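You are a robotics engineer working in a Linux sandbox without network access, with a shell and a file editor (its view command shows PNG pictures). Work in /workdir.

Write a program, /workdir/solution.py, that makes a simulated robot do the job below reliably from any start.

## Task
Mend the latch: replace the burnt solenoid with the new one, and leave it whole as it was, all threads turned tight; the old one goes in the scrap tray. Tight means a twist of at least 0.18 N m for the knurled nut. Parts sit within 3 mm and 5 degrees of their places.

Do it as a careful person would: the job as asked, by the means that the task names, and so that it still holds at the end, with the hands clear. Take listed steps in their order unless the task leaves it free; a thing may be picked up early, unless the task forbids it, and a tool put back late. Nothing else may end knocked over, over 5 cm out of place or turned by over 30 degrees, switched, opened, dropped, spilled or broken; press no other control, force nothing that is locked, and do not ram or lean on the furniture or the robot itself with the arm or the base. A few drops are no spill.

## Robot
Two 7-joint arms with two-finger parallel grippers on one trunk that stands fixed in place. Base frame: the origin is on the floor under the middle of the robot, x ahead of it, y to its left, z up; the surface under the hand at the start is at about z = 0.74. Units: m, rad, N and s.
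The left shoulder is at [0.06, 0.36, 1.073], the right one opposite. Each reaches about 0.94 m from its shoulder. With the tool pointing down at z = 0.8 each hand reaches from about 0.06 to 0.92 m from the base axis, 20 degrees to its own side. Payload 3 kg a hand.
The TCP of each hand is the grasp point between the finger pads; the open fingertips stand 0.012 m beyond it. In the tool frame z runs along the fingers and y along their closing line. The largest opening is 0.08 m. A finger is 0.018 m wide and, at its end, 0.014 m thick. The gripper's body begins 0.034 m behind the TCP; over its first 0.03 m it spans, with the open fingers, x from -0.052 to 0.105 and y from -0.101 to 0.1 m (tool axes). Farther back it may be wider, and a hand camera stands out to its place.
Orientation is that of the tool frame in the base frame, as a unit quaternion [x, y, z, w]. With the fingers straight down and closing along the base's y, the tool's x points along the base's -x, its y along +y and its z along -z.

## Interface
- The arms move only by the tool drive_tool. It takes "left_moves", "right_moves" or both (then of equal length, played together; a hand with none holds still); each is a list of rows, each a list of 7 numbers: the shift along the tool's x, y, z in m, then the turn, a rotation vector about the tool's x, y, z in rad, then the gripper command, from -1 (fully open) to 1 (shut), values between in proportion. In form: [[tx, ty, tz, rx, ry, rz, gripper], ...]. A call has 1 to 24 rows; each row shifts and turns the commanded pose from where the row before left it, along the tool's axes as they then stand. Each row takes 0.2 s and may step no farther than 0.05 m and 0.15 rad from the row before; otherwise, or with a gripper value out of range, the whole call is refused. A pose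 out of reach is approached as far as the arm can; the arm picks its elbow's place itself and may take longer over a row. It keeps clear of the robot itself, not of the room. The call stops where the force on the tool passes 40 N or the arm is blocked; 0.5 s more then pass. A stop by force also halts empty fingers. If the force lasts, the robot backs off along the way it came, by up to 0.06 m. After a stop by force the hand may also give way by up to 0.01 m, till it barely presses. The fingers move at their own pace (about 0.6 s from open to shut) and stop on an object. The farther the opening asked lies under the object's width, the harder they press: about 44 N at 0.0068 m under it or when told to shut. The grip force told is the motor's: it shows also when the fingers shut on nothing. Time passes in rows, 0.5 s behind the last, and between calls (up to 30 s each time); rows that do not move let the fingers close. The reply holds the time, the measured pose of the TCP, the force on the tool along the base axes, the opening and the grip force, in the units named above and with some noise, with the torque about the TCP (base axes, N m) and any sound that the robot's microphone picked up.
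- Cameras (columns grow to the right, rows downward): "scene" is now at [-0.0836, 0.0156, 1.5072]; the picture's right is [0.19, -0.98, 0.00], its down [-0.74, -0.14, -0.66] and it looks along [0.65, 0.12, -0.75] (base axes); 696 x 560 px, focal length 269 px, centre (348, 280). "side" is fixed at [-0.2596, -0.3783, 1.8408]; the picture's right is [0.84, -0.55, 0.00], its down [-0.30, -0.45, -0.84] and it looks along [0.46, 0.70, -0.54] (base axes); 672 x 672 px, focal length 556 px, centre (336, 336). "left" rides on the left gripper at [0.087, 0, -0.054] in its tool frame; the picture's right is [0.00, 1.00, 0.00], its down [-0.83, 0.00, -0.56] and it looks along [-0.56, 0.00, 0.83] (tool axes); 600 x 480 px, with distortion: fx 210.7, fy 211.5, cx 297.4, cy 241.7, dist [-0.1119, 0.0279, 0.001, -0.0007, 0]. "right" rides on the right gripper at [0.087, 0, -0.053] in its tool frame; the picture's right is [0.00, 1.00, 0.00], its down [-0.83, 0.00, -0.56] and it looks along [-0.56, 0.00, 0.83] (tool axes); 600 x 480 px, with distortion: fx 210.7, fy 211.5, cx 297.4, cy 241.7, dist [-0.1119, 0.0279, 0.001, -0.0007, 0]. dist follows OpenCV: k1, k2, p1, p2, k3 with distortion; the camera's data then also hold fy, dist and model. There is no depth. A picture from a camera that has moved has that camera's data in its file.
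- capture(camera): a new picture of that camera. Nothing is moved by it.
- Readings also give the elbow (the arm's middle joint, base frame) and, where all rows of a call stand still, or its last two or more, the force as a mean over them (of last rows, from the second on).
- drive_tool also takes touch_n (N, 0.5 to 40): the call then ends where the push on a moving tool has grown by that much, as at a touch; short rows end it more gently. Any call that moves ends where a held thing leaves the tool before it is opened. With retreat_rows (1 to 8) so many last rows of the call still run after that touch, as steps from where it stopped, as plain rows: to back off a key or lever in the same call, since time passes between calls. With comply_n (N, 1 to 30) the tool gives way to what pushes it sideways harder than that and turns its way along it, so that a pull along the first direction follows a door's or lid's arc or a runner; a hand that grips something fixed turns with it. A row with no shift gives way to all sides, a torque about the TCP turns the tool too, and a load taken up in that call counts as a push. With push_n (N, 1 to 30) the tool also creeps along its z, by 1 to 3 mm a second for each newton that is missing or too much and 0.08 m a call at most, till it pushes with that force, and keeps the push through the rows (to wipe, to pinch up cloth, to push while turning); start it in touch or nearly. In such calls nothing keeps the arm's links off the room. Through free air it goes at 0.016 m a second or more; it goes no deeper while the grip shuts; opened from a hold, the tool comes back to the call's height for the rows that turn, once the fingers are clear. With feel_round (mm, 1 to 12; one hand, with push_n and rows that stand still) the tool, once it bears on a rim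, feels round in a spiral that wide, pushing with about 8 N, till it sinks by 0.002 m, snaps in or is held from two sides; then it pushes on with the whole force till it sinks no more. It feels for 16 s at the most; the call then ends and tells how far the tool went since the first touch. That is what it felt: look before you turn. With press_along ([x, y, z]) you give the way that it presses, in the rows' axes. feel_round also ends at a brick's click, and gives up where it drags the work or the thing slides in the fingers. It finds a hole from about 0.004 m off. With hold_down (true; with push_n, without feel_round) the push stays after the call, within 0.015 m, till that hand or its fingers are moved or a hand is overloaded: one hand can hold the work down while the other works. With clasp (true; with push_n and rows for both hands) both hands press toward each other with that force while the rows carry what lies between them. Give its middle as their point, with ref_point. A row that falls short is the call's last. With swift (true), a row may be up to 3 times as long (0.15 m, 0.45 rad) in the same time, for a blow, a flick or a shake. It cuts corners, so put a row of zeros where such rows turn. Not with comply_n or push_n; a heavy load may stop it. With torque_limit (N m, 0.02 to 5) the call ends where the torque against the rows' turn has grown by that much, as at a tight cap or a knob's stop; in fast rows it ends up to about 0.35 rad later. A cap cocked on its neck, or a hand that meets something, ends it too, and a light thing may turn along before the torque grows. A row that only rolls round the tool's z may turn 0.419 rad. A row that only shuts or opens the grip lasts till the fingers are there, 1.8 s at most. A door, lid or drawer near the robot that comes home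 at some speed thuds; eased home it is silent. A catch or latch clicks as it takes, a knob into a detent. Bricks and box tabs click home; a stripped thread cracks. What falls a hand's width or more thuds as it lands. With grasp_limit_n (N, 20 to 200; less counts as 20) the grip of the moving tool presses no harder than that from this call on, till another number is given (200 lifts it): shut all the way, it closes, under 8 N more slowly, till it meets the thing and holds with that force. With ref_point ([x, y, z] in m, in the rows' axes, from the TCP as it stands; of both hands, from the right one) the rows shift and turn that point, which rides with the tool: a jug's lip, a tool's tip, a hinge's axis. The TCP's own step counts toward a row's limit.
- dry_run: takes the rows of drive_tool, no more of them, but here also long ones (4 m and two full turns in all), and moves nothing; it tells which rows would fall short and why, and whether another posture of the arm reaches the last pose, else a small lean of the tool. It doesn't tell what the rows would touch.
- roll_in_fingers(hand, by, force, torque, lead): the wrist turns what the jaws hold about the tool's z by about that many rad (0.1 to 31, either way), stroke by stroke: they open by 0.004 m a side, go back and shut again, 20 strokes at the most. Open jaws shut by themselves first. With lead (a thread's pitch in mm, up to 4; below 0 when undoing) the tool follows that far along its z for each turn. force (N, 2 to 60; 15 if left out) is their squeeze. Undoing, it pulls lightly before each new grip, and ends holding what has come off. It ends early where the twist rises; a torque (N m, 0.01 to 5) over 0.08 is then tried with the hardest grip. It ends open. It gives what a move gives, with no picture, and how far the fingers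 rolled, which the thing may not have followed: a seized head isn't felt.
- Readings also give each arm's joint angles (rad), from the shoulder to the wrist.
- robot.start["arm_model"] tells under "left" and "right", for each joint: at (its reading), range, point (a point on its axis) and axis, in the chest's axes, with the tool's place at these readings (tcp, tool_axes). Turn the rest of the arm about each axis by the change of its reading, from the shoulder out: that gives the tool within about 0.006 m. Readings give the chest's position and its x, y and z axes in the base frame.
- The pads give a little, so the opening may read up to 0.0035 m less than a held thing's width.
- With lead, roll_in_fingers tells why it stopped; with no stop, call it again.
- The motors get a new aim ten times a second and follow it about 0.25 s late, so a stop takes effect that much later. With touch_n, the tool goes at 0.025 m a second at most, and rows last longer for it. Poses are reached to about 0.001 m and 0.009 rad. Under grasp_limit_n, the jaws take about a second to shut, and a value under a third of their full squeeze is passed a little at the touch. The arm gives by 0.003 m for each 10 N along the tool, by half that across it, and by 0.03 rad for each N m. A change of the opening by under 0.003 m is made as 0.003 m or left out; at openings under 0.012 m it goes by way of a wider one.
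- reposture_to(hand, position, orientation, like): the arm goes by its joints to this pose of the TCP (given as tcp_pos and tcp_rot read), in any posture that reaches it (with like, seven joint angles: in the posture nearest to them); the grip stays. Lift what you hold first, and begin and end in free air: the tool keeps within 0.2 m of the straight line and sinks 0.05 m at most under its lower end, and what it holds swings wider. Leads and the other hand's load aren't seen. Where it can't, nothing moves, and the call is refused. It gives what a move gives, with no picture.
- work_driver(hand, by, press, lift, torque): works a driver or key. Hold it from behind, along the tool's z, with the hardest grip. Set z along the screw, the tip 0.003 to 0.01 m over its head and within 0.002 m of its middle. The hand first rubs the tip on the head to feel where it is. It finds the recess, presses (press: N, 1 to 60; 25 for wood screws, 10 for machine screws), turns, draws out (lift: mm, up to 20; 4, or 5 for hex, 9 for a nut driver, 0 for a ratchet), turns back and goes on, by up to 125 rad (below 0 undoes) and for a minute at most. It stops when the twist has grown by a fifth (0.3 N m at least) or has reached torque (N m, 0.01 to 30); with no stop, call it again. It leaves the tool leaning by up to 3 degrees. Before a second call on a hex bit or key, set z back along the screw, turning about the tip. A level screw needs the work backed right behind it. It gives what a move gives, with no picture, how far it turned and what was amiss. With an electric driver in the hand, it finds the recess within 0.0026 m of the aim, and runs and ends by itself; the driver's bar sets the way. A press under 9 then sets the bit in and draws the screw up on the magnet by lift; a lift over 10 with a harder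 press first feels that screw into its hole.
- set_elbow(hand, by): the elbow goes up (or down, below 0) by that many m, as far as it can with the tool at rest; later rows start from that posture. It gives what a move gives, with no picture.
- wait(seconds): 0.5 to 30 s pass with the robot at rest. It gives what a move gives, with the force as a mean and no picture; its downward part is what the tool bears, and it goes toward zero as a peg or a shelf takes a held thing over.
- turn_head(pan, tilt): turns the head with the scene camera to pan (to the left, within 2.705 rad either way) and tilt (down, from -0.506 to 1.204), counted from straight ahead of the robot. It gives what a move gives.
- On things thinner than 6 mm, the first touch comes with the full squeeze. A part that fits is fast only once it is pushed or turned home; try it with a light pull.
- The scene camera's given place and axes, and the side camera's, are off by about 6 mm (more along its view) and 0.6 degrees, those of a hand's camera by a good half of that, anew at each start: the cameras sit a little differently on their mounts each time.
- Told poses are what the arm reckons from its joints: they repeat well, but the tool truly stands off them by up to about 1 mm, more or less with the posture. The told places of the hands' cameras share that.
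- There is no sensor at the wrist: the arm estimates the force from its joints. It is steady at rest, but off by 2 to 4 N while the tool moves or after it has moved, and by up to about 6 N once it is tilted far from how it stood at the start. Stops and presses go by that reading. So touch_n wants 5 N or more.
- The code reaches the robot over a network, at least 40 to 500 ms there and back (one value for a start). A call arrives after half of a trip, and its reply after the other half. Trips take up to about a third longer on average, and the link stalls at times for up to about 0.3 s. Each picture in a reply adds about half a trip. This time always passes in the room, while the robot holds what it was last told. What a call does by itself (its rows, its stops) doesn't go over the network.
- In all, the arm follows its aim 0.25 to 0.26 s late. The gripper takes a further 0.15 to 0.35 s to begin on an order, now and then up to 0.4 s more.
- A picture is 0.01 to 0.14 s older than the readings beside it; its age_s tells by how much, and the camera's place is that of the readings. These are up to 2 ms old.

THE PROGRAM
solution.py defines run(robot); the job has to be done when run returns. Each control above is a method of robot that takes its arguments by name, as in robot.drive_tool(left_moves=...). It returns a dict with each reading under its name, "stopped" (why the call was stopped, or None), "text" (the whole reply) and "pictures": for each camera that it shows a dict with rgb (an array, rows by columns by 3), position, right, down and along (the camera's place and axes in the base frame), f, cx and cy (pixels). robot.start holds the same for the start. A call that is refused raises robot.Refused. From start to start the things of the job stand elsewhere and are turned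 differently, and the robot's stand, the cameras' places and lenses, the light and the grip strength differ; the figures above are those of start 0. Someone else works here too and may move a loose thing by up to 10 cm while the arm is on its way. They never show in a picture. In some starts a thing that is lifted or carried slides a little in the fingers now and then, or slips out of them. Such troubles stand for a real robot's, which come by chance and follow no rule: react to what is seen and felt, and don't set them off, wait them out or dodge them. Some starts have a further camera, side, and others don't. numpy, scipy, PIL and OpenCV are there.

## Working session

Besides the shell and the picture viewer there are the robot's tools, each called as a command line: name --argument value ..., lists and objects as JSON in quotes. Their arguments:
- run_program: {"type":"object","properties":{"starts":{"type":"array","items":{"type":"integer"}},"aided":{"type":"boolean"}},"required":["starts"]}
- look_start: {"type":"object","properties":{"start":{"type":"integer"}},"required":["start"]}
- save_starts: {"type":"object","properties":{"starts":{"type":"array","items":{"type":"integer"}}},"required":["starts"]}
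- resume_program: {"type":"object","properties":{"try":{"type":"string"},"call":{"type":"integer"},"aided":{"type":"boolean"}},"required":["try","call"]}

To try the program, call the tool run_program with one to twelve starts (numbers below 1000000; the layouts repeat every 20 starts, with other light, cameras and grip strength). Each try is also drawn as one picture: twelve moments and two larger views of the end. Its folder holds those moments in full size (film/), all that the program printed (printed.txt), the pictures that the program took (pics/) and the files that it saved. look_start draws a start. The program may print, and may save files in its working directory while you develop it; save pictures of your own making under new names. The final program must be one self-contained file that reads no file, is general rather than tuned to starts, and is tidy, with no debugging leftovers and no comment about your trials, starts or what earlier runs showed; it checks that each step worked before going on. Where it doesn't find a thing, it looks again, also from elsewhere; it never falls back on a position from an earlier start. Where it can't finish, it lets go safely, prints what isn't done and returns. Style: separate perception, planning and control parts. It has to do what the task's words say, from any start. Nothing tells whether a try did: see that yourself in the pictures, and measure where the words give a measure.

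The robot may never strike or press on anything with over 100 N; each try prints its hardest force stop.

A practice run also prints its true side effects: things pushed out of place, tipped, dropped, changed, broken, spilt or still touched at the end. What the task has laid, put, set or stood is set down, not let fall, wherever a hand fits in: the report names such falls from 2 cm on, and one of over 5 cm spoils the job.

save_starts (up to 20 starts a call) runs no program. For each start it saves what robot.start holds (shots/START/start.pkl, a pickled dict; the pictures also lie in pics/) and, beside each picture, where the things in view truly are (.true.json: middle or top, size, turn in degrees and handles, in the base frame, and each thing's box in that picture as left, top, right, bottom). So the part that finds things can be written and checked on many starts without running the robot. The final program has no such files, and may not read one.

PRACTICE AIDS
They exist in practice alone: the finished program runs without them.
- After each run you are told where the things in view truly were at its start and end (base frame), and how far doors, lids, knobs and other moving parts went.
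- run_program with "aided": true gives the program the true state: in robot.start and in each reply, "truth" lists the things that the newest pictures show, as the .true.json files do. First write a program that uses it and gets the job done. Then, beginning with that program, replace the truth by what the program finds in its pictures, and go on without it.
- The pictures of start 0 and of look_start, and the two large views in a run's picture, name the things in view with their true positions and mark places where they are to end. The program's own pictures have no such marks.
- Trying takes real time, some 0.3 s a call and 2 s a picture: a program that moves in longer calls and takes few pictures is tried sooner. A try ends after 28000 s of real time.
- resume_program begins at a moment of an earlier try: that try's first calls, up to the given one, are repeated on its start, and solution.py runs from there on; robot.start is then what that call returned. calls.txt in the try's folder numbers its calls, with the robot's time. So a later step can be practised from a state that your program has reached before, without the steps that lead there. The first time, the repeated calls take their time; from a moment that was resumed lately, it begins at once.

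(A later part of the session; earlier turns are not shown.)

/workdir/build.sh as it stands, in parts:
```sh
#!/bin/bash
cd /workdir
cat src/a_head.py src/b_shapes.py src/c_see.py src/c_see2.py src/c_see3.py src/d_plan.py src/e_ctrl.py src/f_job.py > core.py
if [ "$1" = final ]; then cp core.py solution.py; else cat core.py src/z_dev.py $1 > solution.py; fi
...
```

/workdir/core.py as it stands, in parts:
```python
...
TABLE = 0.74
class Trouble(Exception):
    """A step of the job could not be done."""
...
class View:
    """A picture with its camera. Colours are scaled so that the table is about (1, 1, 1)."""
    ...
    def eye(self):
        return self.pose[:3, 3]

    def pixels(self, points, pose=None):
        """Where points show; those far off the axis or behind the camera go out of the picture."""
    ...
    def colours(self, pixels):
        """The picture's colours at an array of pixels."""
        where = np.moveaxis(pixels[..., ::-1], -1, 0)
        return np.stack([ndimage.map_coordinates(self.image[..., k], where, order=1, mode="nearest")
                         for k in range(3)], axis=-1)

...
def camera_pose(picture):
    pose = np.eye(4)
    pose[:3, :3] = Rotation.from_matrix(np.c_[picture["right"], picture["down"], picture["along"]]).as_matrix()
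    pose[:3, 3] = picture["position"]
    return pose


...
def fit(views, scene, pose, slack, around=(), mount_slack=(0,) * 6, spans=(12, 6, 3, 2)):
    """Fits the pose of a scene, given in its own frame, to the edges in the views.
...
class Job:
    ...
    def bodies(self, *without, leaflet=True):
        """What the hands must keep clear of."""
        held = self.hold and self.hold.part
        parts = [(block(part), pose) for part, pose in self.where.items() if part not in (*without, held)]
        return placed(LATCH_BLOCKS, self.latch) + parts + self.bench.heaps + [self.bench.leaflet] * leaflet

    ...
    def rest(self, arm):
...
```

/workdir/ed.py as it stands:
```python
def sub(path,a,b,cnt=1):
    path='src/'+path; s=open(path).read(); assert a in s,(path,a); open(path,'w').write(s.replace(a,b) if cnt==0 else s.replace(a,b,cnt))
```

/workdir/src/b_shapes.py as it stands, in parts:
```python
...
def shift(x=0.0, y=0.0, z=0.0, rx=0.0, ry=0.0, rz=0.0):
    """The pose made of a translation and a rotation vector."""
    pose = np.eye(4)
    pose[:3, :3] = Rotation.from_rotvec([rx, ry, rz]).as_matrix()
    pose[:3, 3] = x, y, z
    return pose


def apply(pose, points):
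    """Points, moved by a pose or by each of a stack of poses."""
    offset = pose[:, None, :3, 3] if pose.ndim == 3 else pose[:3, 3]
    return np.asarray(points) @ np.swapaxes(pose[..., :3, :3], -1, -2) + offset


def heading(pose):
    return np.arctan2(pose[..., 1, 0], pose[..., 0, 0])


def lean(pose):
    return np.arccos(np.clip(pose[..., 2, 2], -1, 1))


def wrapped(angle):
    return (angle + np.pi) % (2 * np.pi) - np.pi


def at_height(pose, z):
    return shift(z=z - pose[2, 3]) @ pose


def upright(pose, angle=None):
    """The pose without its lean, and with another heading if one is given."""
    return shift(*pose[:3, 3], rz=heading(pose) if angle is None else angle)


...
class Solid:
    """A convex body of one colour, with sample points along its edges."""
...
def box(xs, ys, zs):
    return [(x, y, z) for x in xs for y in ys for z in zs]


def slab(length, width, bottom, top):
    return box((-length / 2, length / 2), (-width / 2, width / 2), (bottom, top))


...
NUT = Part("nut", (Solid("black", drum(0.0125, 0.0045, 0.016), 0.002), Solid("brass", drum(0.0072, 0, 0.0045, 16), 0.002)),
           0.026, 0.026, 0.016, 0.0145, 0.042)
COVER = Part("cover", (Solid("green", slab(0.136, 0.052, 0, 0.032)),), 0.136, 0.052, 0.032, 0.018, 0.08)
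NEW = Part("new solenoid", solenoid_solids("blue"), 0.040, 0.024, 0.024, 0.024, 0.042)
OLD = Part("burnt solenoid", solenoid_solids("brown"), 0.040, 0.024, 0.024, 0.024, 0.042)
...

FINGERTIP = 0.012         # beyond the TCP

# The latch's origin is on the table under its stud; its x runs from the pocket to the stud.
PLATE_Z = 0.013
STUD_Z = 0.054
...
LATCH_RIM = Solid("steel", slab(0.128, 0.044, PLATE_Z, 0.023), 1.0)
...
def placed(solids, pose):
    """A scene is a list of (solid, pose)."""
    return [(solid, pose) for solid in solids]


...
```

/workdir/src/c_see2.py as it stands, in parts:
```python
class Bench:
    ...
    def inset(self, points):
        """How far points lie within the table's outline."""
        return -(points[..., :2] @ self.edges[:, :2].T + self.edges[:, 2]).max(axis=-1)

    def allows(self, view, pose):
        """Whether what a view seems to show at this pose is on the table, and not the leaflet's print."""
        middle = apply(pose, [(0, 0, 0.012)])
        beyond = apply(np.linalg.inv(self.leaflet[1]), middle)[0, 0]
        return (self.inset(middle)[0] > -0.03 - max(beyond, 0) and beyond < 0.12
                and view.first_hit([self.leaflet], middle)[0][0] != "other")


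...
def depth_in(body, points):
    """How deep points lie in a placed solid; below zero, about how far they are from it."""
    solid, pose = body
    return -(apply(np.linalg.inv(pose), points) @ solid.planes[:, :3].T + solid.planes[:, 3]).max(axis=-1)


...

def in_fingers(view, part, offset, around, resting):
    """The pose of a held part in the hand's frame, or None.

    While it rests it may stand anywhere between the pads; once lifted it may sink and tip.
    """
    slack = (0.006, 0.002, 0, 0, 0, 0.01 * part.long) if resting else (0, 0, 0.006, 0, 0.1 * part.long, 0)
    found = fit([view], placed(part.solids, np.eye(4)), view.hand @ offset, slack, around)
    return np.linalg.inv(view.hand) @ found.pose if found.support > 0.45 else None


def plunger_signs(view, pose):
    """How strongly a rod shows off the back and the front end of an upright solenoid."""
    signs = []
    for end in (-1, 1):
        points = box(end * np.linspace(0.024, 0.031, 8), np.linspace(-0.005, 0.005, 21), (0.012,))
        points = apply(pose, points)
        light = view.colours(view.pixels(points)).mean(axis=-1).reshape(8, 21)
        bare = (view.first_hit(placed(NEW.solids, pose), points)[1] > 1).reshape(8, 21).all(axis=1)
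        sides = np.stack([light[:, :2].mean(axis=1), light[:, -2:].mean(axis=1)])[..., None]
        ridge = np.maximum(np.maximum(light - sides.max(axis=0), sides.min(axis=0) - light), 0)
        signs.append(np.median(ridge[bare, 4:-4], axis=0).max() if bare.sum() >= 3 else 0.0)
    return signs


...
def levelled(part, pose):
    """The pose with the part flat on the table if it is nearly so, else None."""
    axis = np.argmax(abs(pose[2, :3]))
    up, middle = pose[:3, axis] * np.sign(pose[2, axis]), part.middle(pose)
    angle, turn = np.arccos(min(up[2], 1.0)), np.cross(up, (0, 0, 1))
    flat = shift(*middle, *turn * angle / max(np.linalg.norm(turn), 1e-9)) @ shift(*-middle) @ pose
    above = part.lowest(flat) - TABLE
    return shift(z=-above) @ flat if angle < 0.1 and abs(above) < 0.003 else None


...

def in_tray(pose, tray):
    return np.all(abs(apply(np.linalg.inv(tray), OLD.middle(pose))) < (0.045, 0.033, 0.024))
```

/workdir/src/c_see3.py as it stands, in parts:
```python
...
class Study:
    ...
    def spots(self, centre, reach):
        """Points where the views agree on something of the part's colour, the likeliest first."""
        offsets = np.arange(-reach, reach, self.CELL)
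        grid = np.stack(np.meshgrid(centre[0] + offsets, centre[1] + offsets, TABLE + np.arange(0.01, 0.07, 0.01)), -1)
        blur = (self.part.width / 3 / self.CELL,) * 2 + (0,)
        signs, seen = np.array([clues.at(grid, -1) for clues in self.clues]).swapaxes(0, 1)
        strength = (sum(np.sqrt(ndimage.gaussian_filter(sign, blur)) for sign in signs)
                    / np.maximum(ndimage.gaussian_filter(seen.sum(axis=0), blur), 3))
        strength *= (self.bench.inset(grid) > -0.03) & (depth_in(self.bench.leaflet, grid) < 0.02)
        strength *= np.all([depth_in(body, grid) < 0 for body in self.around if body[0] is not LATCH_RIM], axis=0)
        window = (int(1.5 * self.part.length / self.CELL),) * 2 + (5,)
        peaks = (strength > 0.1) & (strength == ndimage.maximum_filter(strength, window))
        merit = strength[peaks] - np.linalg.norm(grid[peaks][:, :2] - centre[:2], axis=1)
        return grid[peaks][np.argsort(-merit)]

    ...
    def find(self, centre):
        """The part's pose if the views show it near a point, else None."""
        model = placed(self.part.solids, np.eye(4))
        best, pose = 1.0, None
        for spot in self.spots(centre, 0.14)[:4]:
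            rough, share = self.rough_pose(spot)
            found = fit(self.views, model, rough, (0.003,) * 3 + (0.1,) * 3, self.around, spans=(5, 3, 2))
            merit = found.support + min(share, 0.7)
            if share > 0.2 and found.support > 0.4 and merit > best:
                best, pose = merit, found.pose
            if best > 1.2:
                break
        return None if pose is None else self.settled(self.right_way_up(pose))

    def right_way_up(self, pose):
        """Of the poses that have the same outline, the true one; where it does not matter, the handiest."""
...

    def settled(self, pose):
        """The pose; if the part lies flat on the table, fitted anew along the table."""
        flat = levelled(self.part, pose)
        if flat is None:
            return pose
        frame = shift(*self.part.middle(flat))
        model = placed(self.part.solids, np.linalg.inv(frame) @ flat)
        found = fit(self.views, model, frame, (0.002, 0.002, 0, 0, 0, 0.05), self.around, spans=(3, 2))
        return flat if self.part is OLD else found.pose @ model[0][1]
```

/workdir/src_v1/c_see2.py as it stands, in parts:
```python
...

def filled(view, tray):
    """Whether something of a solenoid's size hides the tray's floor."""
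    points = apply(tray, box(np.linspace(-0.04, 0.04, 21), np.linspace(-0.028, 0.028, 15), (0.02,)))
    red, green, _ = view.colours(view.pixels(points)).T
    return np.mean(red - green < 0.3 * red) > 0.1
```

```bash
cd /workdir; python3 - <<'E'
from ed import sub
s=open('src/c_see3.py').read()
a=s.index('    def settled(self, pose):')
s=s[:a].rstrip()+'\n\n\n'
s=s.replace('self.settled(self.right_way_up(pose))','levelled(self.part, self.right_way_up(pose))')
old=s[s.index('        strength *= (self.bench.inset'):s.index('        window =')]
s=s.replace(old,'''        points = grid[strength > 0.1]
        free = [depth_in(body, points) < 0 for body in self.around if body[0] is not LATCH_RIM]
        strength[strength > 0.1] *= np.all(free + [self.bench.inset(points) > -0.03,
                                                   depth_in(self.bench.leaflet, points) < 0.02], axis=0)
''')
open('src/c_see3.py','w').write(s)
sub('c_see2.py','''    """The pose with the part flat on the table if it is nearly so, else None."""''','''    """The pose, made exactly flat on the table if it is nearly so."""''')
sub('c_see2.py','''abs(above) < 0.003 else None''','''abs(above) < 0.003 else pose''')
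s=open('src/c_see2.py').read()
s=s[:s.index('def in_fingers(')]+'''def in_fingers(view, part, offset, around, resting):
    """The pose of a held part in the hand's frame, or None.

    While it rests it may stand anywhere between the pads; once lifted it may sink and tip.
    """
    slack = (0.006, 0.002, 0, 0, 0, 0.01 * part.long) if resting else (0, 0, 0.006, 0, 0.1 * part.long, 0)
    fits = [fit([view], placed(part.solids, offset), view.hand @ shift(z=-sunk), slack, around)
            for sunk in ((0,) if resting else (0, 0.008, 0.016))]
    found = max(fits, key=lambda trial: trial.support)
    return np.linalg.inv(view.hand) @ found.pose @ offset if found.support > 0.45 else None


'''+s[s.index('def plunger_signs('):s.index('def in_tray(')]+'''def filled(view, tray):
    """Whether something of a solenoid's size hides the tray's floor."""
    points = apply(tray, box(np.linspace(-0.04, 0.04, 21), np.linspace(-0.028, 0.028, 15), (0.02,)))
    red, green, _ = view.colours(view.pixels(points)).T
    return np.mean(red - green < 0.3 * red) > 0.1


'''
open('src/c_see2.py','w').write(s)
E
cat > src/d_plan.py <<'E'
# ---------------------------------------------------------------------------
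# Planning
# ---------------------------------------------------------------------------

SIDE = {"left": 1, "right": -1}
SHOULDER = {side: np.array([0.06, 0.36 * sign]) for side, sign in SIDE.items()}
REST = {side: shift(0.36, 0.40 * sign, 1.08) for side, sign in SIDE.items()}
NEAREST, FARTHEST = 0.25, 0.785   # of the wrist from the shoulder, seen from above
WRIST_MIDDLE = np.pi / 4          # by which the middle of the last joint's range points inward
WRIST_RANGE = np.radians(150)
MOST_LEAN = 1.0
MARGIN = 0.008                    # between what moves and what stands
LATCH_BLOCKS = (Solid("other", slab(0.200, 0.084, 0, 0.010), 1.0), Solid("other", slab(0.176, 0.060, 0, PLATE_Z), 1.0),
                Solid("other", slab(0.128, 0.044, 0, 0.023), 1.0), Solid("other", slab(0.012, 0.012, 0, STUD_Z), 1.0))


def from_shoulder(side, pose):
    return pose[..., :2, 3] - SHOULDER[side]


def bearing(side, pose):
    out = from_shoulder(side, pose)
    return np.arctan2(out[..., 1], out[..., 0])


def wrist_angle(side, pose):
    """How far the last joint is from the middle of its range at a hand pose."""
    return wrapped(heading(pose) - bearing(side, pose) + SIDE[side] * WRIST_MIDDLE)


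def with_wrist(side, pose, angle):
    """The hand pose at the same place that has this wrist angle."""
    return upright(pose, heading(pose) + angle - wrist_angle(side, pose))


def wrist_turn(side, start, goal, wrist):
    """The turn about the vertical between two hand poses that stays within the wrist's range."""
    return wrist_angle(side, goal) - wrist + bearing(side, goal) - bearing(side, start)


def comfortable(side, pose):
    """Whether an arm reaches a hand pose, or each of a stack, without its hand coming in line with its forearm."""
    out, tilt = from_shoulder(side, pose), pose[..., :2, 2]
    distance = np.linalg.norm(out + 0.2 * tilt, axis=-1)
    return ((distance > NEAREST) & (distance < FARTHEST) & (lean(pose) < MOST_LEAN)
            & (np.sum(tilt * out, axis=-1) > -0.27 * np.linalg.norm(out, axis=-1))
            & (abs(wrist_angle(side, pose)) < WRIST_RANGE - 1.4 * lean(pose)))


def nearer_side(pose):
    return min(SIDE, key=lambda side: np.linalg.norm(from_shoulder(side, pose)))


def extent(part):
    """Half the length and half the width of a part; a solenoid's plunger counts at both ends."""
    return part.length / 2 + (PLUNGER if part in (NEW, OLD) else 0), part.width / 2


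@cache
def block(part):
    length, width = extent(part)
    return Solid("other", slab(2 * length, 2 * width, 0, part.height), 1.0)


def block_points(part):
    spread = (np.linspace(-half, half, int(half / 0.007) + 2) for half in extent(part))
    return np.array(box(*spread, (0, part.height)))


def finger_points(gap):
    return np.array([(x, side * (gap / 2 + out * share), z) for z, out in ((-FINGERTIP, 0.014), (0.002, 0.019), (0.018, 0.03))
                     for x in (-0.009, 0.009) for side in (-1, 1) for share in (0, 0.5, 1)])


def hand_points(gap):
    """Points on the underside of the hand: fingers, palm and camera."""
    palm = [(x, y, PALM if abs(x) < 0.04 else 0.044)
            for x in np.linspace(-0.052, 0.052, 7) for y in np.linspace(-0.101, 0.101, 13)]
    camera = [(x, y, z) for x, z in ((-0.07, 0.035), (-0.093, 0.045), (-0.105, 0.062)) for y in np.linspace(-0.04, 0.04, 5)]
    return np.vstack([finger_points(gap), palm, camera])


def room(points, bodies):
    """The least distance of points (in the last but one axis) from placed solids."""
    return np.min([-depth_in(body, points).max(axis=-1) for body in bodies], axis=0)


def clear_heights(poses, points, bodies, floor):
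    """How high each of a stack of poses must be for its points to stay over the floor height and off the bodies."""
    points = apply(poses, points)
    lifts = [TABLE + floor - points[..., 2].min(axis=1)]
    for solid, place in bodies:
        normals = solid.planes[:, :3] @ place[:3, :3].T
        heights = (points - place[:3, 3]) @ normals.T + solid.planes[:, 3]
        lifts.append(((MARGIN - heights) / np.maximum(normals[:, 2], 1e-6)).min(axis=2).max(axis=1))
    return poses[:, 2, 3] + np.maximum(np.max(lifts, axis=0), 0)


def between(start, goal, turn, stride):
    """Evenly spaced hand poses from start to goal, both included, turning about the vertical by turn."""
    first, last = (Rotation.from_matrix((shift(rz=-heading(pose)) @ pose)[:3, :3]).as_rotvec() for pose in (start, goal))
    way = goal[:3, 3] - start[:3, 3]
    count = int(np.ceil(max(np.linalg.norm(way) / stride, (abs(turn) + np.linalg.norm(last - first)) / 0.14, 1) - 1e-6))
    return np.array([shift(*(start[:3, 3] + share * way), rz=heading(start) + share * turn)
                     @ shift(0, 0, 0, *(first + share * (last - first))) for share in np.linspace(0, 1, count + 1)])


def route(start, goal, turn, stride, points, bodies, floor):
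    """Hand poses that lead from start to goal and pass low over what lies between."""
    poses = between(start, goal, turn, stride)
    straight = poses[:, 2, 3].copy()
    heights = clear_heights(poses, points, bodies, floor)
    poses[:, 2, 3] = np.maximum(straight, ndimage.maximum_filter1d(np.where(heights > straight + 1e-6, heights, 0), 3))
    raised = poses[:, 2, 3] > straight + 1e-6
    return list(poses[0 if raised[0] else 1:]) + [goal] * int(raised[-1])


def viewpoints(side, spot, height, wrist, points, bodies):
    """Four hand poses over a spot, or as near as the arm reaches, a quarter turn apart; the handiest first."""
    out = spot[:2] - SHOULDER[side]
    out *= np.clip(np.linalg.norm(out), NEAREST + 0.05, FARTHEST - 0.01) / np.linalg.norm(out)
    ring = np.array([shift(*(SHOULDER[side] + out), spot[2] + height, rz=angle) for angle in np.arange(12) * np.pi / 6])
    centre = at_height(ring[0], clear_heights(ring, points, bodies, 0.04).max() + 0.005)
    return [with_wrist(side, centre, np.copysign(np.pi / 4, wrist) * k) for k in (3, 1, -1, -3)]


@dataclass
class Grasp:
    part: Part
    side: str
    offset: np.ndarray        # the part's pose in the hand's frame
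    width: float              # of the part between the pads
    gap: float                # of the jaws on the way to it
    rest: np.ndarray          # how the part is to stand when it is put down over the origin
    direct: bool = False      # whether the part can go to its goal in this grasp

    def hand_at(self, pose, above=0.0):
        """The hand pose that holds the part this far above a pose."""
        return shift(z=above) @ pose @ np.linalg.inv(self.offset)


def roominess(space):
    return np.where(space > 0.0005, np.minimum(space / 0.003, 1), -np.inf)


@dataclass
class Surroundings:
    """What a grasp has to fit in with."""
    bodies: list
    leaflet: tuple
    failed: list              # hand poses at which a grasp has gone wrong

    def merit(self, hands, gap):
        points = apply(hands, hand_points(gap))
        space = np.min([room(points, self.bodies), (room(points, [self.leaflet]) + 0.012) / 8,
                        1.5 * (points[..., 2].min(axis=-1) - TABLE)], axis=0)
        differences = [np.linalg.norm((hands - hand) * (1, 1, 1, 15), axis=(-2, -1)) for hand in self.failed]
        return roominess(space) - 0.6 * sum(difference < 0.3 for difference in differences)


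def proper_grasp(part, pose, side, goals, surroundings):
    """The roomiest grasp from straight above for an upright part, or None; if it can be, one that serves for a goal."""
    best, chosen = -np.inf, None
    for turn in np.arange(0, 2 * np.pi, np.pi if part.long else np.pi / 6):
        for gap, higher in ((part.jaw_gap, 0), (part.width + 0.009, 0), (part.width + 0.009, 0.004)):
            for arm in SIDE:
                grasp = Grasp(part, arm, shift(z=-part.grasp_z - higher, rz=turn), part.width, gap, np.eye(4))
                hand = grasp.hand_at(pose)
                ends = [grasp.hand_at(goal) if part.long else goal for goal in goals if arm == side]
                wrists = [wrist_angle(arm, end) for end in ends if comfortable(arm, end)]
                grasp.direct = bool(wrists)
                merit = (surroundings.merit(hand, gap) + 0.9 * grasp.direct + 0.2 * (arm == side) - 0.2 * (gap != part.jaw_gap)
                         - 20 * higher - 0.05 * abs(np.subtract(wrists or 0, wrist_angle(arm, hand))).min())
                if comfortable(arm, hand) and merit > best:
                    best, chosen = merit, grasp
    return chosen


def grips(part):
    """Places for the pads on a part: a frame with y along the closing line, the width there, the jaws' gap,
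    and how near the fingertips that place may come to lie."""
    if part is NUT:
        places = [(shift(z=z, rz=k * np.pi / 6), part.width, 0.040, 0.008) for z in (0.007, 0.010, 0.0135) for k in range(6)]
        places += [(shift(z=0.008, rx=np.pi / 2), part.height, 0.030, 0.008)]
    elif part is COVER:
        stations = np.linspace(-0.048, 0.048, 5)
        places = [(shift(x, 0, 0.016), part.width, 0.068, 0.012) for x in stations]
        places += [(shift(x, wall, 0.016, rx=np.pi / 2), part.height, 0.048, 0.004) for x in stations for wall in (-0.022, 0.022)]
    else:
        places = [(shift(z=0.012, rx=turn), part.width, 0.036, 0.012) for turn in (0, np.pi / 2)]
        places += [(shift(z=0.012, rz=np.pi / 2), part.length + PLUNGER, 0.076, 0.008)]
    return [(frame @ shift(rz=turn), *sizes) for frame, *sizes in places for turn in (0, np.pi)]


def tips_needed(part, rest):
    """How many quarter turns it takes to get a part upright from the way it rests."""
    axis = np.argmax(abs(rest[2, :3]))
    if part in (NEW, OLD) and axis == 0:
        return 3      # it might be put on its plunger
    if part is OLD or rest[2, 2] > 0.7:
        return 0
    return 2 if axis == 2 or (part is COVER and axis == 1) else 1


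def pivot(part, rest):
    """The level axis about which a part that rests like this is tipped next."""
    x, y, z = rest[:3, :3].T
    if part is COVER:
        return z if abs(y[2]) > 0.7 else y
    return np.cross(z, (0, 0, 1)) if part is NUT else x


def righting_grasp(part, pose, side, surroundings):
    """A grasp for a part that lies any way up, in which it can be put down as nearly upright as may be; or None."""
    angles, asides, depths = np.array(box(np.radians(np.arange(0, 360, 5)), (-0.004, 0, 0.004), (0, 0.004, 0.008, 0.012))).T
    holds = np.array([shift(ry=angle) @ shift(x=x, z=z) for angle, x, z in zip(angles, asides, depths)])
    quarters, slants = np.array(box(np.arange(4) * np.pi / 2, np.radians((0, -5, 5, -10, 10)), (0,))).T[:2]
    turns = np.array([shift(ry=angle) for angle in quarters + slants])
    lowest = np.array([apply(turn @ holds, hand_points(0))[..., 2].min(axis=1) for turn in turns])
    leans = lean(turns[:, None] @ holds)
    best, chosen = -np.inf, None
    for frame, width, gap, deepest in grips(part):
        rests = turns @ np.linalg.inv(frame)
        heights = np.array([-part.lowest(rest) for rest in rests])
        costs = np.array([3 * tips_needed(part, rest) for rest in rests]) + 3 * abs(slants)
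        endings = np.where(leans < MOST_LEAN, roominess(heights[:, None] + lowest) - costs[:, None] - 0.3 * leans, -np.inf)
        offsets, hands = np.linalg.inv(frame @ holds), pose @ frame @ holds
        fitting = (depths <= deepest) & (apply(offsets, block(part).corners)[..., 2].max(axis=1) < PALM - 0.002)
        for arm in SIDE:
            ks = np.flatnonzero(fitting & comfortable(arm, hands) & np.isfinite(endings.max(axis=0)))
            merits = (surroundings.merit(hands[ks], gap) + endings.max(axis=0)[ks] + 0.2 * (arm == side) - 0.3 * lean(hands[ks])
                      - 20 * (depths[ks] + abs(asides[ks])) - 10 * abs(frame[0, 3]) - 0.3 * (width != part.width))
            if merits.max(initial=-np.inf) > best:
                best, k = merits.max(), ks[np.argmax(merits)]
                ending = np.argmax(endings[:, k])
                chosen = Grasp(part, arm, offsets[k], width, gap, shift(z=heights[ending]) @ rests[ending])
    return chosen


def standoff(hand, part, pose):
    """The pose from which the open fingers come down along their own planes to a hand pose."""
    up = np.array([0, 0, 1.0]) - hand[2, 1] * hand[:3, 1]
    depth = apply(pose, block(part).corners)[:, 2].max() - apply(hand, finger_points(0))[:, 2].min()
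    return shift(*up * (depth + 0.015) / up[2]) @ hand


def parking_place(grasp, now, latch, others, bench):
    """A free place on the table for a held part, near the hand, from which the right arm can take it again."""
    part, tips = grasp.part, tips_needed(grasp.part, grasp.rest)
    fixed, loose = placed(LATCH_BLOCKS, latch), others + placed(LATCH_BLOCKS[-1:], latch)
    spots = np.array(box(latch[0, 3] + np.arange(-0.15, 0.24, 0.015), latch[1, 3] + np.arange(-0.39, 0.3, 0.015), (TABLE,)))
    moves = np.array([shift(*spot) for spot in spots[bench.inset(spots) > 0.03]])
    swing = np.array([point for point in box(*[np.linspace(-0.1, 0.1, 9)] * 2, (0,)) if np.hypot(*point[:2]) < 0.12])
    best, chosen = -np.inf, None
    for turn in np.arange(0, 2 * np.pi, np.pi / 8):
        stand = shift(rz=heading(latch) + turn) @ grasp.rest
        places = moves[comfortable(grasp.side, grasp.hand_at(moves @ stand))] @ stand
        hands, again = grasp.hand_at(places), places @ shift(z=part.grasp_z)
        if tips:
            outward = from_shoulder("right", places)
            handy = 1 - 2 * abs(np.cross(np.c_[outward, 0 * outward[:, 0]], pivot(part, stand))[:, 2]) / np.linalg.norm(outward, axis=1)
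            handy = handy + (np.linalg.norm(outward, axis=1) < FARTHEST - 0.08)
            ground = places[:, None, :3, 3] + swing
        else:
            handy = 1.0 * comfortable("right", again) if part is not OLD else 0.0
            ground = np.concatenate([apply(places, block_points(part)), apply(again, finger_points(part.jaw_gap)[:12])], axis=1)
        ground[..., 2] = TABLE + 0.002
        whole = apply(hands, hand_points(grasp.gap))
        space = np.min([bench.inset(apply(places, block(part).corners)).min(axis=1) / 0.08, room(ground, fixed) / 0.012,
                        room(ground, loose) / (0.012 if tips else 0.035), room(whole, [bench.leaflet]) / 0.04,
                        room(ground, [bench.leaflet]) / 0.03], axis=0)
        turning = abs(wrist_angle(grasp.side, hands) - wrist_angle(grasp.side, now))
        merits = (roominess(room(whole, fixed + others)) + np.minimum(space, 1) + handy - 0.08 * turning
                  - 1.5 * np.linalg.norm(hands[:, :2, 3] - now[:2, 3], axis=1))
        merits[room(apply(places, block_points(part)), fixed + others) < 0.005] = -np.inf
        if merits.max(initial=-np.inf) > best:
            best, chosen = merits.max(), places[np.argmax(merits)]
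    if chosen is None:
        raise Trouble(f"there is no room to put the {part.name} down")
    return chosen


def tray_places(tray):
    """Poses of a solenoid in the tray: in its middle, and aslant to leave room for plunger and fingers."""
    return [tray @ shift(z=0.004, rz=np.radians(angle)) for angle in (55, 125, 235, 305)]


def handiest(grasp, places, now, surroundings):
    """Of some places for a held part, the one that the arm reaches best from where it is."""
    hands = grasp.hand_at(np.array(places))
    turning = abs(wrist_angle(grasp.side, hands) - wrist_angle(grasp.side, now))
    merits = np.maximum(surroundings.merit(hands, grasp.gap), -1) + 10 * comfortable(grasp.side, hands) - 0.1 * turning
    return places[np.argmax(merits)]


E
cat > src/e_ctrl.py <<'E'
# ---------------------------------------------------------------------------
# Control
# ---------------------------------------------------------------------------

TOOL_SIGNS = np.array([-1.0, 1.0, -1.0])      # the tool's axes against the hand's upright ones
ROW_TIME = 0.2
ROWS_A_CALL = 24
TOUCH = 8.0
FULL_GRIP = 50


class Arm:
    """One arm with its gripper and camera. All poses are those of the upright hand frame."""

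    def __init__(self, robot, side):
        self.robot = robot
        self.side = side
        self.reply = robot.start
        self.aim = self.pose
        self.gap = self.opening
        self.camera_to_hand = np.linalg.inv(camera_pose(robot.start["pictures"][side])) @ self.pose
        self.mount = np.eye(4)

    @property
    def pose(self):
        pose = shift(*self.reply[f"{self.side}_tcp_pos"])
        pose[:3, :3] = Rotation.from_quat(self.reply[f"{self.side}_tcp_rot"]).as_matrix() * TOOL_SIGNS
        return pose

    @property
    def opening(self):
        return self.reply[f"{self.side}_opening"]

    @property
    def joints(self):
        return self.reply[f"{self.side}_joint angles"]

    @property
    def wrist(self):
        """The wrist angle of the aim, counted on past half a turn as the last joint tells."""
        joint = SIDE[self.side] * (self.joints[6] + WRIST_MIDDLE)
        return joint + wrapped(wrist_angle(self.side, self.aim) - joint)

    def holds(self, width):
        return self.gap == 0 and -0.004 < self.opening - width < 0.002

    def look(self):
        picture = self.robot.capture(camera=self.side)["pictures"][self.side]
        return View(picture, self.mount, self.camera_to_hand, self.opening)

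    def drive(self, steps, **options):
        """Plays steps (shift and turn in the hand's frame); returns why they were stopped, or None."""
        command = float(np.clip(1 - 2 * self.gap / 0.08, -1, 1))
        rows = [[*(np.tile(TOOL_SIGNS, 2) * step).tolist(), command] for step in steps]
        calls = -(-len(rows) // ROWS_A_CALL)
        for chunk in np.array_split(np.array(rows), calls):
            self.reply = self.robot.drive_tool(**{f"{self.side}_moves": chunk.tolist()}, **options)
            if self.reply["stopped"]:
                self.aim = self.pose
                break
        return self.reply["stopped"]

    def move(self, *targets, speed=0.2, rest=0, **options):
        """Goes through the targets in straight lines; returns why it was stopped, or None."""
        steps, pose, wrist = [], self.aim, self.wrist
        for target in targets:
            steps += line_steps(pose, target, wrist_turn(self.side, pose, target, wrist), speed * ROW_TIME)
            pose, wrist = target, wrist_angle(self.side, target)
        self.aim = pose
        return self.drive(steps + [np.zeros(6)] * rest, **options)

    def reach(self, *targets, speed=0.2, rest=0):
        """A move through free air, which has to arrive."""
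        stopped = self.move(*targets, speed=speed, rest=rest)
        distance, angle = self.miss(targets[-1])
        if stopped or distance > 0.008 or angle > 0.08:
            self.aim = self.pose
            raise Trouble(f"the {self.side} hand did not arrive ({stopped or 'it fell short'})")

    def settle(self, target):
        """Brings the measured pose as close to a nearby target as the arm allows."""
        for _ in range(2):
            distance, angle = self.miss(target)
            if distance < 0.0003 and angle < 0.004:
                break
            self.aim = self.pose
            self.reach(target, speed=0.05, rest=1)
        self.aim = target

    def miss(self, target):
        error = np.linalg.inv(self.pose) @ target
        return np.linalg.norm(error[:3, 3]), Rotation.from_matrix(error[:3, :3]).magnitude()

    def rise(self, by, speed=0.1):
        self.reach(shift(z=by) @ self.aim, speed=speed)

    def approach(self, target, force=TOUCH):
        """Goes slowly and straight to a target; returns whether it met something on the way."""
        way = target[:3, 3] - self.aim[:3, 3]
        touched = self.move(target, speed=0.015, touch_n=force) is not None
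        if touched:
            self.aim = shift(*way * (way @ (self.pose - target)[:3, 3]) / max(way @ way, 1e-12)) @ target
        return touched

    def lower(self, z, force=TOUCH):
        return self.approach(at_height(self.aim, z), force)

    def pause(self):
        self.drive([np.zeros(6)])

    def open(self, gap):
        if gap != self.gap:
            self.gap = gap
            self.pause()

    def close(self, force=FULL_GRIP):
        self.gap = 0
        self.drive([np.zeros(6)], grasp_limit_n=force)

    def raise_elbow(self):
        """Many turns of the wrist swing the elbow out; this brings it back up."""
        if abs(self.joints[2]) > 0.9:
            self.reply = self.robot.set_elbow(hand=self.side, by=0.2)

    def feel_in(self):
        """Feels round for the seat of what the hand presses on its rim."""
        self.drive([np.zeros(6)] * 4, push_n=9, feel_round=3)
        self.aim = self.pose

    def twist(self, angle, step, **options):
        """Rolls the upright hand about its own axis; returns the angle turned and whether it was stopped."""
        count = int(np.ceil(abs(angle) / step))
        start, before = self.aim, self.wrist
        stopped = self.drive([np.array([0, 0, 0, 0, 0, angle / count])] * count, **options) is not None
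        self.aim = upright(start, heading(self.pose)) if stopped else start @ shift(rz=angle)
        return abs(self.wrist - before), stopped

    def comes_free(self):
        """Pulls lightly at what the hand holds: it either follows, or the hand goes back."""
        start = at_height(self.aim, self.pose[2, 3])
        for pull, least in ((0.003, 0.0012), (0.006, 0.0036)):
            self.move(shift(z=pull) @ start, rest=1)
            if self.pose[2, 3] - start[2, 3] < least:
                self.move(start)
                return False
        return True


def line_steps(start, goal, turn, stride):
    """Equal steps from one hand pose to another, turning about the vertical by turn."""
    if np.allclose(start[:3, 3], goal[:3, 3], atol=1e-9) and max(lean(start), lean(goal)) < 1e-6:
        count = max(1, int(np.ceil(abs(turn) / 0.4)))
        return [np.array([0, 0, 0, 0, 0, turn / count])] * count
    poses = between(start, goal, turn, stride)
    moves = np.linalg.inv(poses[:-1]) @ poses[1:]
    return list(np.c_[moves[:, :3, 3], Rotation.from_matrix(moves[:, :3, :3]).as_rotvec()])


E
python3 - <<'E'
import os; os.chdir('/workdir')
from ed import sub
sub('b_shapes.py','''FINGERTIP = 0.012         # beyond the TCP
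''','''PLUNGER = 0.012           # beyond a solenoid's body
FINGERTIP = 0.012         # beyond the TCP
PALM = 0.034              # behind the TCP
''')
E
```

```text
(no output)
```

```bash
cd /workdir && wc -l src/*.py && cat build.sh && cat src/a_head.py src/b_shapes.py
```

```text
   23 src/a_head.py
  188 src/b_shapes.py
  224 src/c_see.py
  184 src/c_see2.py
  117 src/c_see3.py
   26 src/collect.py
  295 src/d_plan.py
   10 src/d_plan0.py
  158 src/e_ctrl.py
  548 src/f_job.py
   10 src/x_common.py
   66 src/x_drop.py
   34 src/x_env.py
   35 src/x_slip.py
   59 src/z_dev.py
 1977 total
#!/bin/bash
cd /workdir
cat src/a_head.py src/b_shapes.py src/c_see.py src/c_see2.py src/c_see3.py src/d_plan.py src/e_ctrl.py src/f_job.py > core.py
if [ "$1" = final ]; then cp core.py solution.py; else cat core.py src/z_dev.py $1 > solution.py; fi
python3 -c "import solution" && wc -l core.py
"""Mend the locker latch: swap its burnt solenoid for the new one and close it again.

The file has five parts: the shapes of the things, perception (pictures to poses),
planning (poses to hand targets), control (hand targets to robot calls) and the job.
A pose is a 4 x 4 matrix in the base frame; a thing's origin is the middle of its
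underside and its x runs along its length.
"""
from dataclasses import dataclass
from functools import cache

import cv2
import numpy as np
from scipy import ndimage
from scipy.spatial import ConvexHull
from scipy.spatial.transform import Rotation

TABLE = 0.74


class Trouble(Exception):
    """A step of the job could not be done."""


# ---------------------------------------------------------------------------
# Shapes
# ---------------------------------------------------------------------------

def shift(x=0.0, y=0.0, z=0.0, rx=0.0, ry=0.0, rz=0.0):
    """The pose made of a translation and a rotation vector."""
    pose = np.eye(4)
    pose[:3, :3] = Rotation.from_rotvec([rx, ry, rz]).as_matrix()
    pose[:3, 3] = x, y, z
    return pose


def apply(pose, points):
    """Points, moved by a pose or by each of a stack of poses."""
    offset = pose[:, None, :3, 3] if pose.ndim == 3 else pose[:3, 3]
    return np.asarray(points) @ np.swapaxes(pose[..., :3, :3], -1, -2) + offset


def heading(pose):
    return np.arctan2(pose[..., 1, 0], pose[..., 0, 0])


def lean(pose):
    return np.arccos(np.clip(pose[..., 2, 2], -1, 1))


def wrapped(angle):
    return (angle + np.pi) % (2 * np.pi) - np.pi


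def at_height(pose, z):
    return shift(z=z - pose[2, 3]) @ pose


def upright(pose, angle=None):
    """The pose without its lean, and with another heading if one is given."""
    return shift(*pose[:3, 3], rz=heading(pose) if angle is None else angle)


def apart(one, other):
    """Level distance between two poses."""
    return float(np.linalg.norm(one[:2, 3] - other[:2, 3]))


class Solid:
    """A convex body of one colour, with sample points along its edges."""

    def __init__(self, colour, corners, spacing=0.0025):
        self.colour = colour
        self.corners = np.array(corners, float)
        hull = ConvexHull(self.corners)
        self.planes = np.unique(hull.equations.round(7), axis=0)
        samples = []
        for face, neighbours in enumerate(hull.neighbors):
            for opposite, other in enumerate(neighbours):
                normals = hull.equations[[face, other], :3]
                if other < face or normals[0] @ normals[1] > 0.9999:
                    continue
                a, b = self.corners[np.delete(hull.simplices[face], opposite)]
                length = np.linalg.norm(b - a)
                count = int(length / spacing)
                samples += [(a + (b - a) * (k + 0.5) / count, (b - a) / length, *normals)
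                            for k in range(count)]
        self.samples = np.array(samples).reshape(-1, 4, 3)

    def outline(self, eye):
        """Points and directions of the edges that bound the body as seen from eye."""
        facing = np.einsum("nkd,nd->nk", self.samples[:, 2:], eye - self.samples[:, 0]) > 0
        rim = self.samples[facing[:, 0] != facing[:, 1]]
        return rim[:, 0], rim[:, 1]

    def entry(self, eye, rays):
        """The multiple of each ray at which it enters the body (inf for a miss)."""
        speed = rays @ self.planes[:, :3].T
        height = self.planes[:, :3] @ eye + self.planes[:, 3]
        crossing = -height / np.where(abs(speed) < 1e-12, 1e-12, speed)
        enter = np.where(speed < 0, crossing, -np.inf).max(axis=1)
        leave = np.where(speed >= 0, crossing, np.inf).min(axis=1)
        return np.where((enter < leave) & (leave > 0), enter, np.inf)


def box(xs, ys, zs):
    return [(x, y, z) for x in xs for y in ys for z in zs]


def slab(length, width, bottom, top):
    return box((-length / 2, length / 2), (-width / 2, width / 2), (bottom, top))


def drum(radius, bottom, top, sides=32):
    angles = np.arange(sides) * 2 * np.pi / sides
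    return [(radius * np.cos(a), radius * np.sin(a), z) for a in angles for z in (bottom, top)]


def rounded(length, width, bottom, top, radius):
    """A slab with all its edges rounded."""
    ways = np.array([way for way in box(*[(-1, 0, 1)] * 3) if any(way)], float)
    ways *= radius / np.linalg.norm(ways, axis=1, keepdims=True)
    core = slab(length - 2 * radius, width - 2 * radius, bottom + radius, top - radius)
    return [np.add(corner, way) for corner in core for way in ways]


def solenoid_solids(colour):
    return (Solid(colour, rounded(0.034, 0.022, 0.002, 0.0235, 0.004), 0.002),
            Solid("steel", box((-0.020, -0.018), (-0.012, 0.012), (0, 0.024)), 0.002),
            Solid("steel", box((0.018, 0.020), (-0.012, 0.012), (0, 0.024)), 0.002),
            Solid("steel", slab(0.036, 0.024, 0, 0.002), 0.002))


@dataclass(frozen=True, eq=False)
class Part:
    """A loose thing. Its first solid is the one it is recognised by."""
    name: str
    solids: tuple
    length: float
    width: float
    height: float
    grasp_z: float = 0.0      # of the TCP over the underside
    jaw_gap: float = 0.0      # opening of the jaws on the way to it

    @property
    def colour(self):
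        return self.solids[0].colour

    @property
    def long(self):
        """Whether its heading matters."""
        return self.length > self.width

    def middle(self, pose):
        return apply(pose, (0, 0, self.height / 2))

    def lowest(self, pose):
        return min(apply(pose, solid.corners)[:, 2].min() for solid in self.solids)

    def turned(self, pose, **rotation):
        """The pose, turned about the part's middle and its own axes."""
        return pose @ shift(z=self.height / 2, **rotation) @ shift(z=-self.height / 2)


NUT = Part("nut", (Solid("black", drum(0.0125, 0.0045, 0.016), 0.002), Solid("brass", drum(0.0072, 0, 0.0045, 16), 0.002)),
           0.026, 0.026, 0.016, 0.0145, 0.042)
COVER = Part("cover", (Solid("green", slab(0.136, 0.052, 0, 0.032)),), 0.136, 0.052, 0.032, 0.018, 0.08)
NEW = Part("new solenoid", solenoid_solids("blue"), 0.040, 0.024, 0.024, 0.024, 0.042)
OLD = Part("burnt solenoid", solenoid_solids("brown"), 0.040, 0.024, 0.024, 0.024, 0.042)
TRAY = Part("scrap tray", (Solid("red", slab(0.104, 0.079, 0, 0) + slab(0.112, 0.087, 0.020, 0.022), 0.005),),
            0.112, 0.087, 0.025)

PLUNGER = 0.012           # beyond a solenoid's body
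FINGERTIP = 0.012         # beyond the TCP
PALM = 0.034              # behind the TCP

# The latch's origin is on the table under its stud; its x runs from the pocket to the stud.
PLATE_Z = 0.013
STUD_Z = 0.054
LATCH_BASE = (Solid("dark", slab(0.200, 0.084, 0, 0.0097), 0.004),
              Solid("steel", slab(0.176, 0.060, 0.010, PLATE_Z), 0.004))
LATCH_RIM = Solid("steel", slab(0.128, 0.044, PLATE_Z, 0.023), 1.0)
SEAT = {NEW: shift(x=-0.038, z=PLATE_Z), OLD: shift(x=-0.038, z=PLATE_Z),
        COVER: shift(z=PLATE_Z), NUT: shift(z=PLATE_Z + COVER.height)}


def placed(solids, pose):
    """A scene is a list of (solid, pose)."""
    return [(solid, pose) for solid in solids]


def latch_scene(parts):
    """The latch with the given parts in their seats, in its own frame."""
    return placed(LATCH_BASE, np.eye(4)) + [body for part in parts for body in placed(part.solids, SEAT[part])]


def hand_solids(opening):
    """Fingers and palm, as far as they hide things from the hand's camera.

    The hand's frame is upright: its origin is the TCP, its z runs from the fingertips to
    the wrist, and its camera looks along x.
    """
    half = opening / 2 - 0.001
    solids = [Solid("hand", box((-0.03, 0.06), (-0.11, 0.11), (0.038, 0.06)), 1.0)]
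    for side in (-1, 1):
        pad = box((-0.011, 0.011), (side * half, side * (half + 0.018)), (-0.011, 0.008))
        link = (box((-0.011, 0.011), (side * (half + 0.004), side * (half + 0.021)), (0.0, 0.006))
                + box((-0.014, 0.014), (side * (half + 0.016), side * (half + 0.045)), (0.04,)))
        solids += [Solid("hand", pad, 1.0), Solid("hand", link, 1.0)]
    return solids
```

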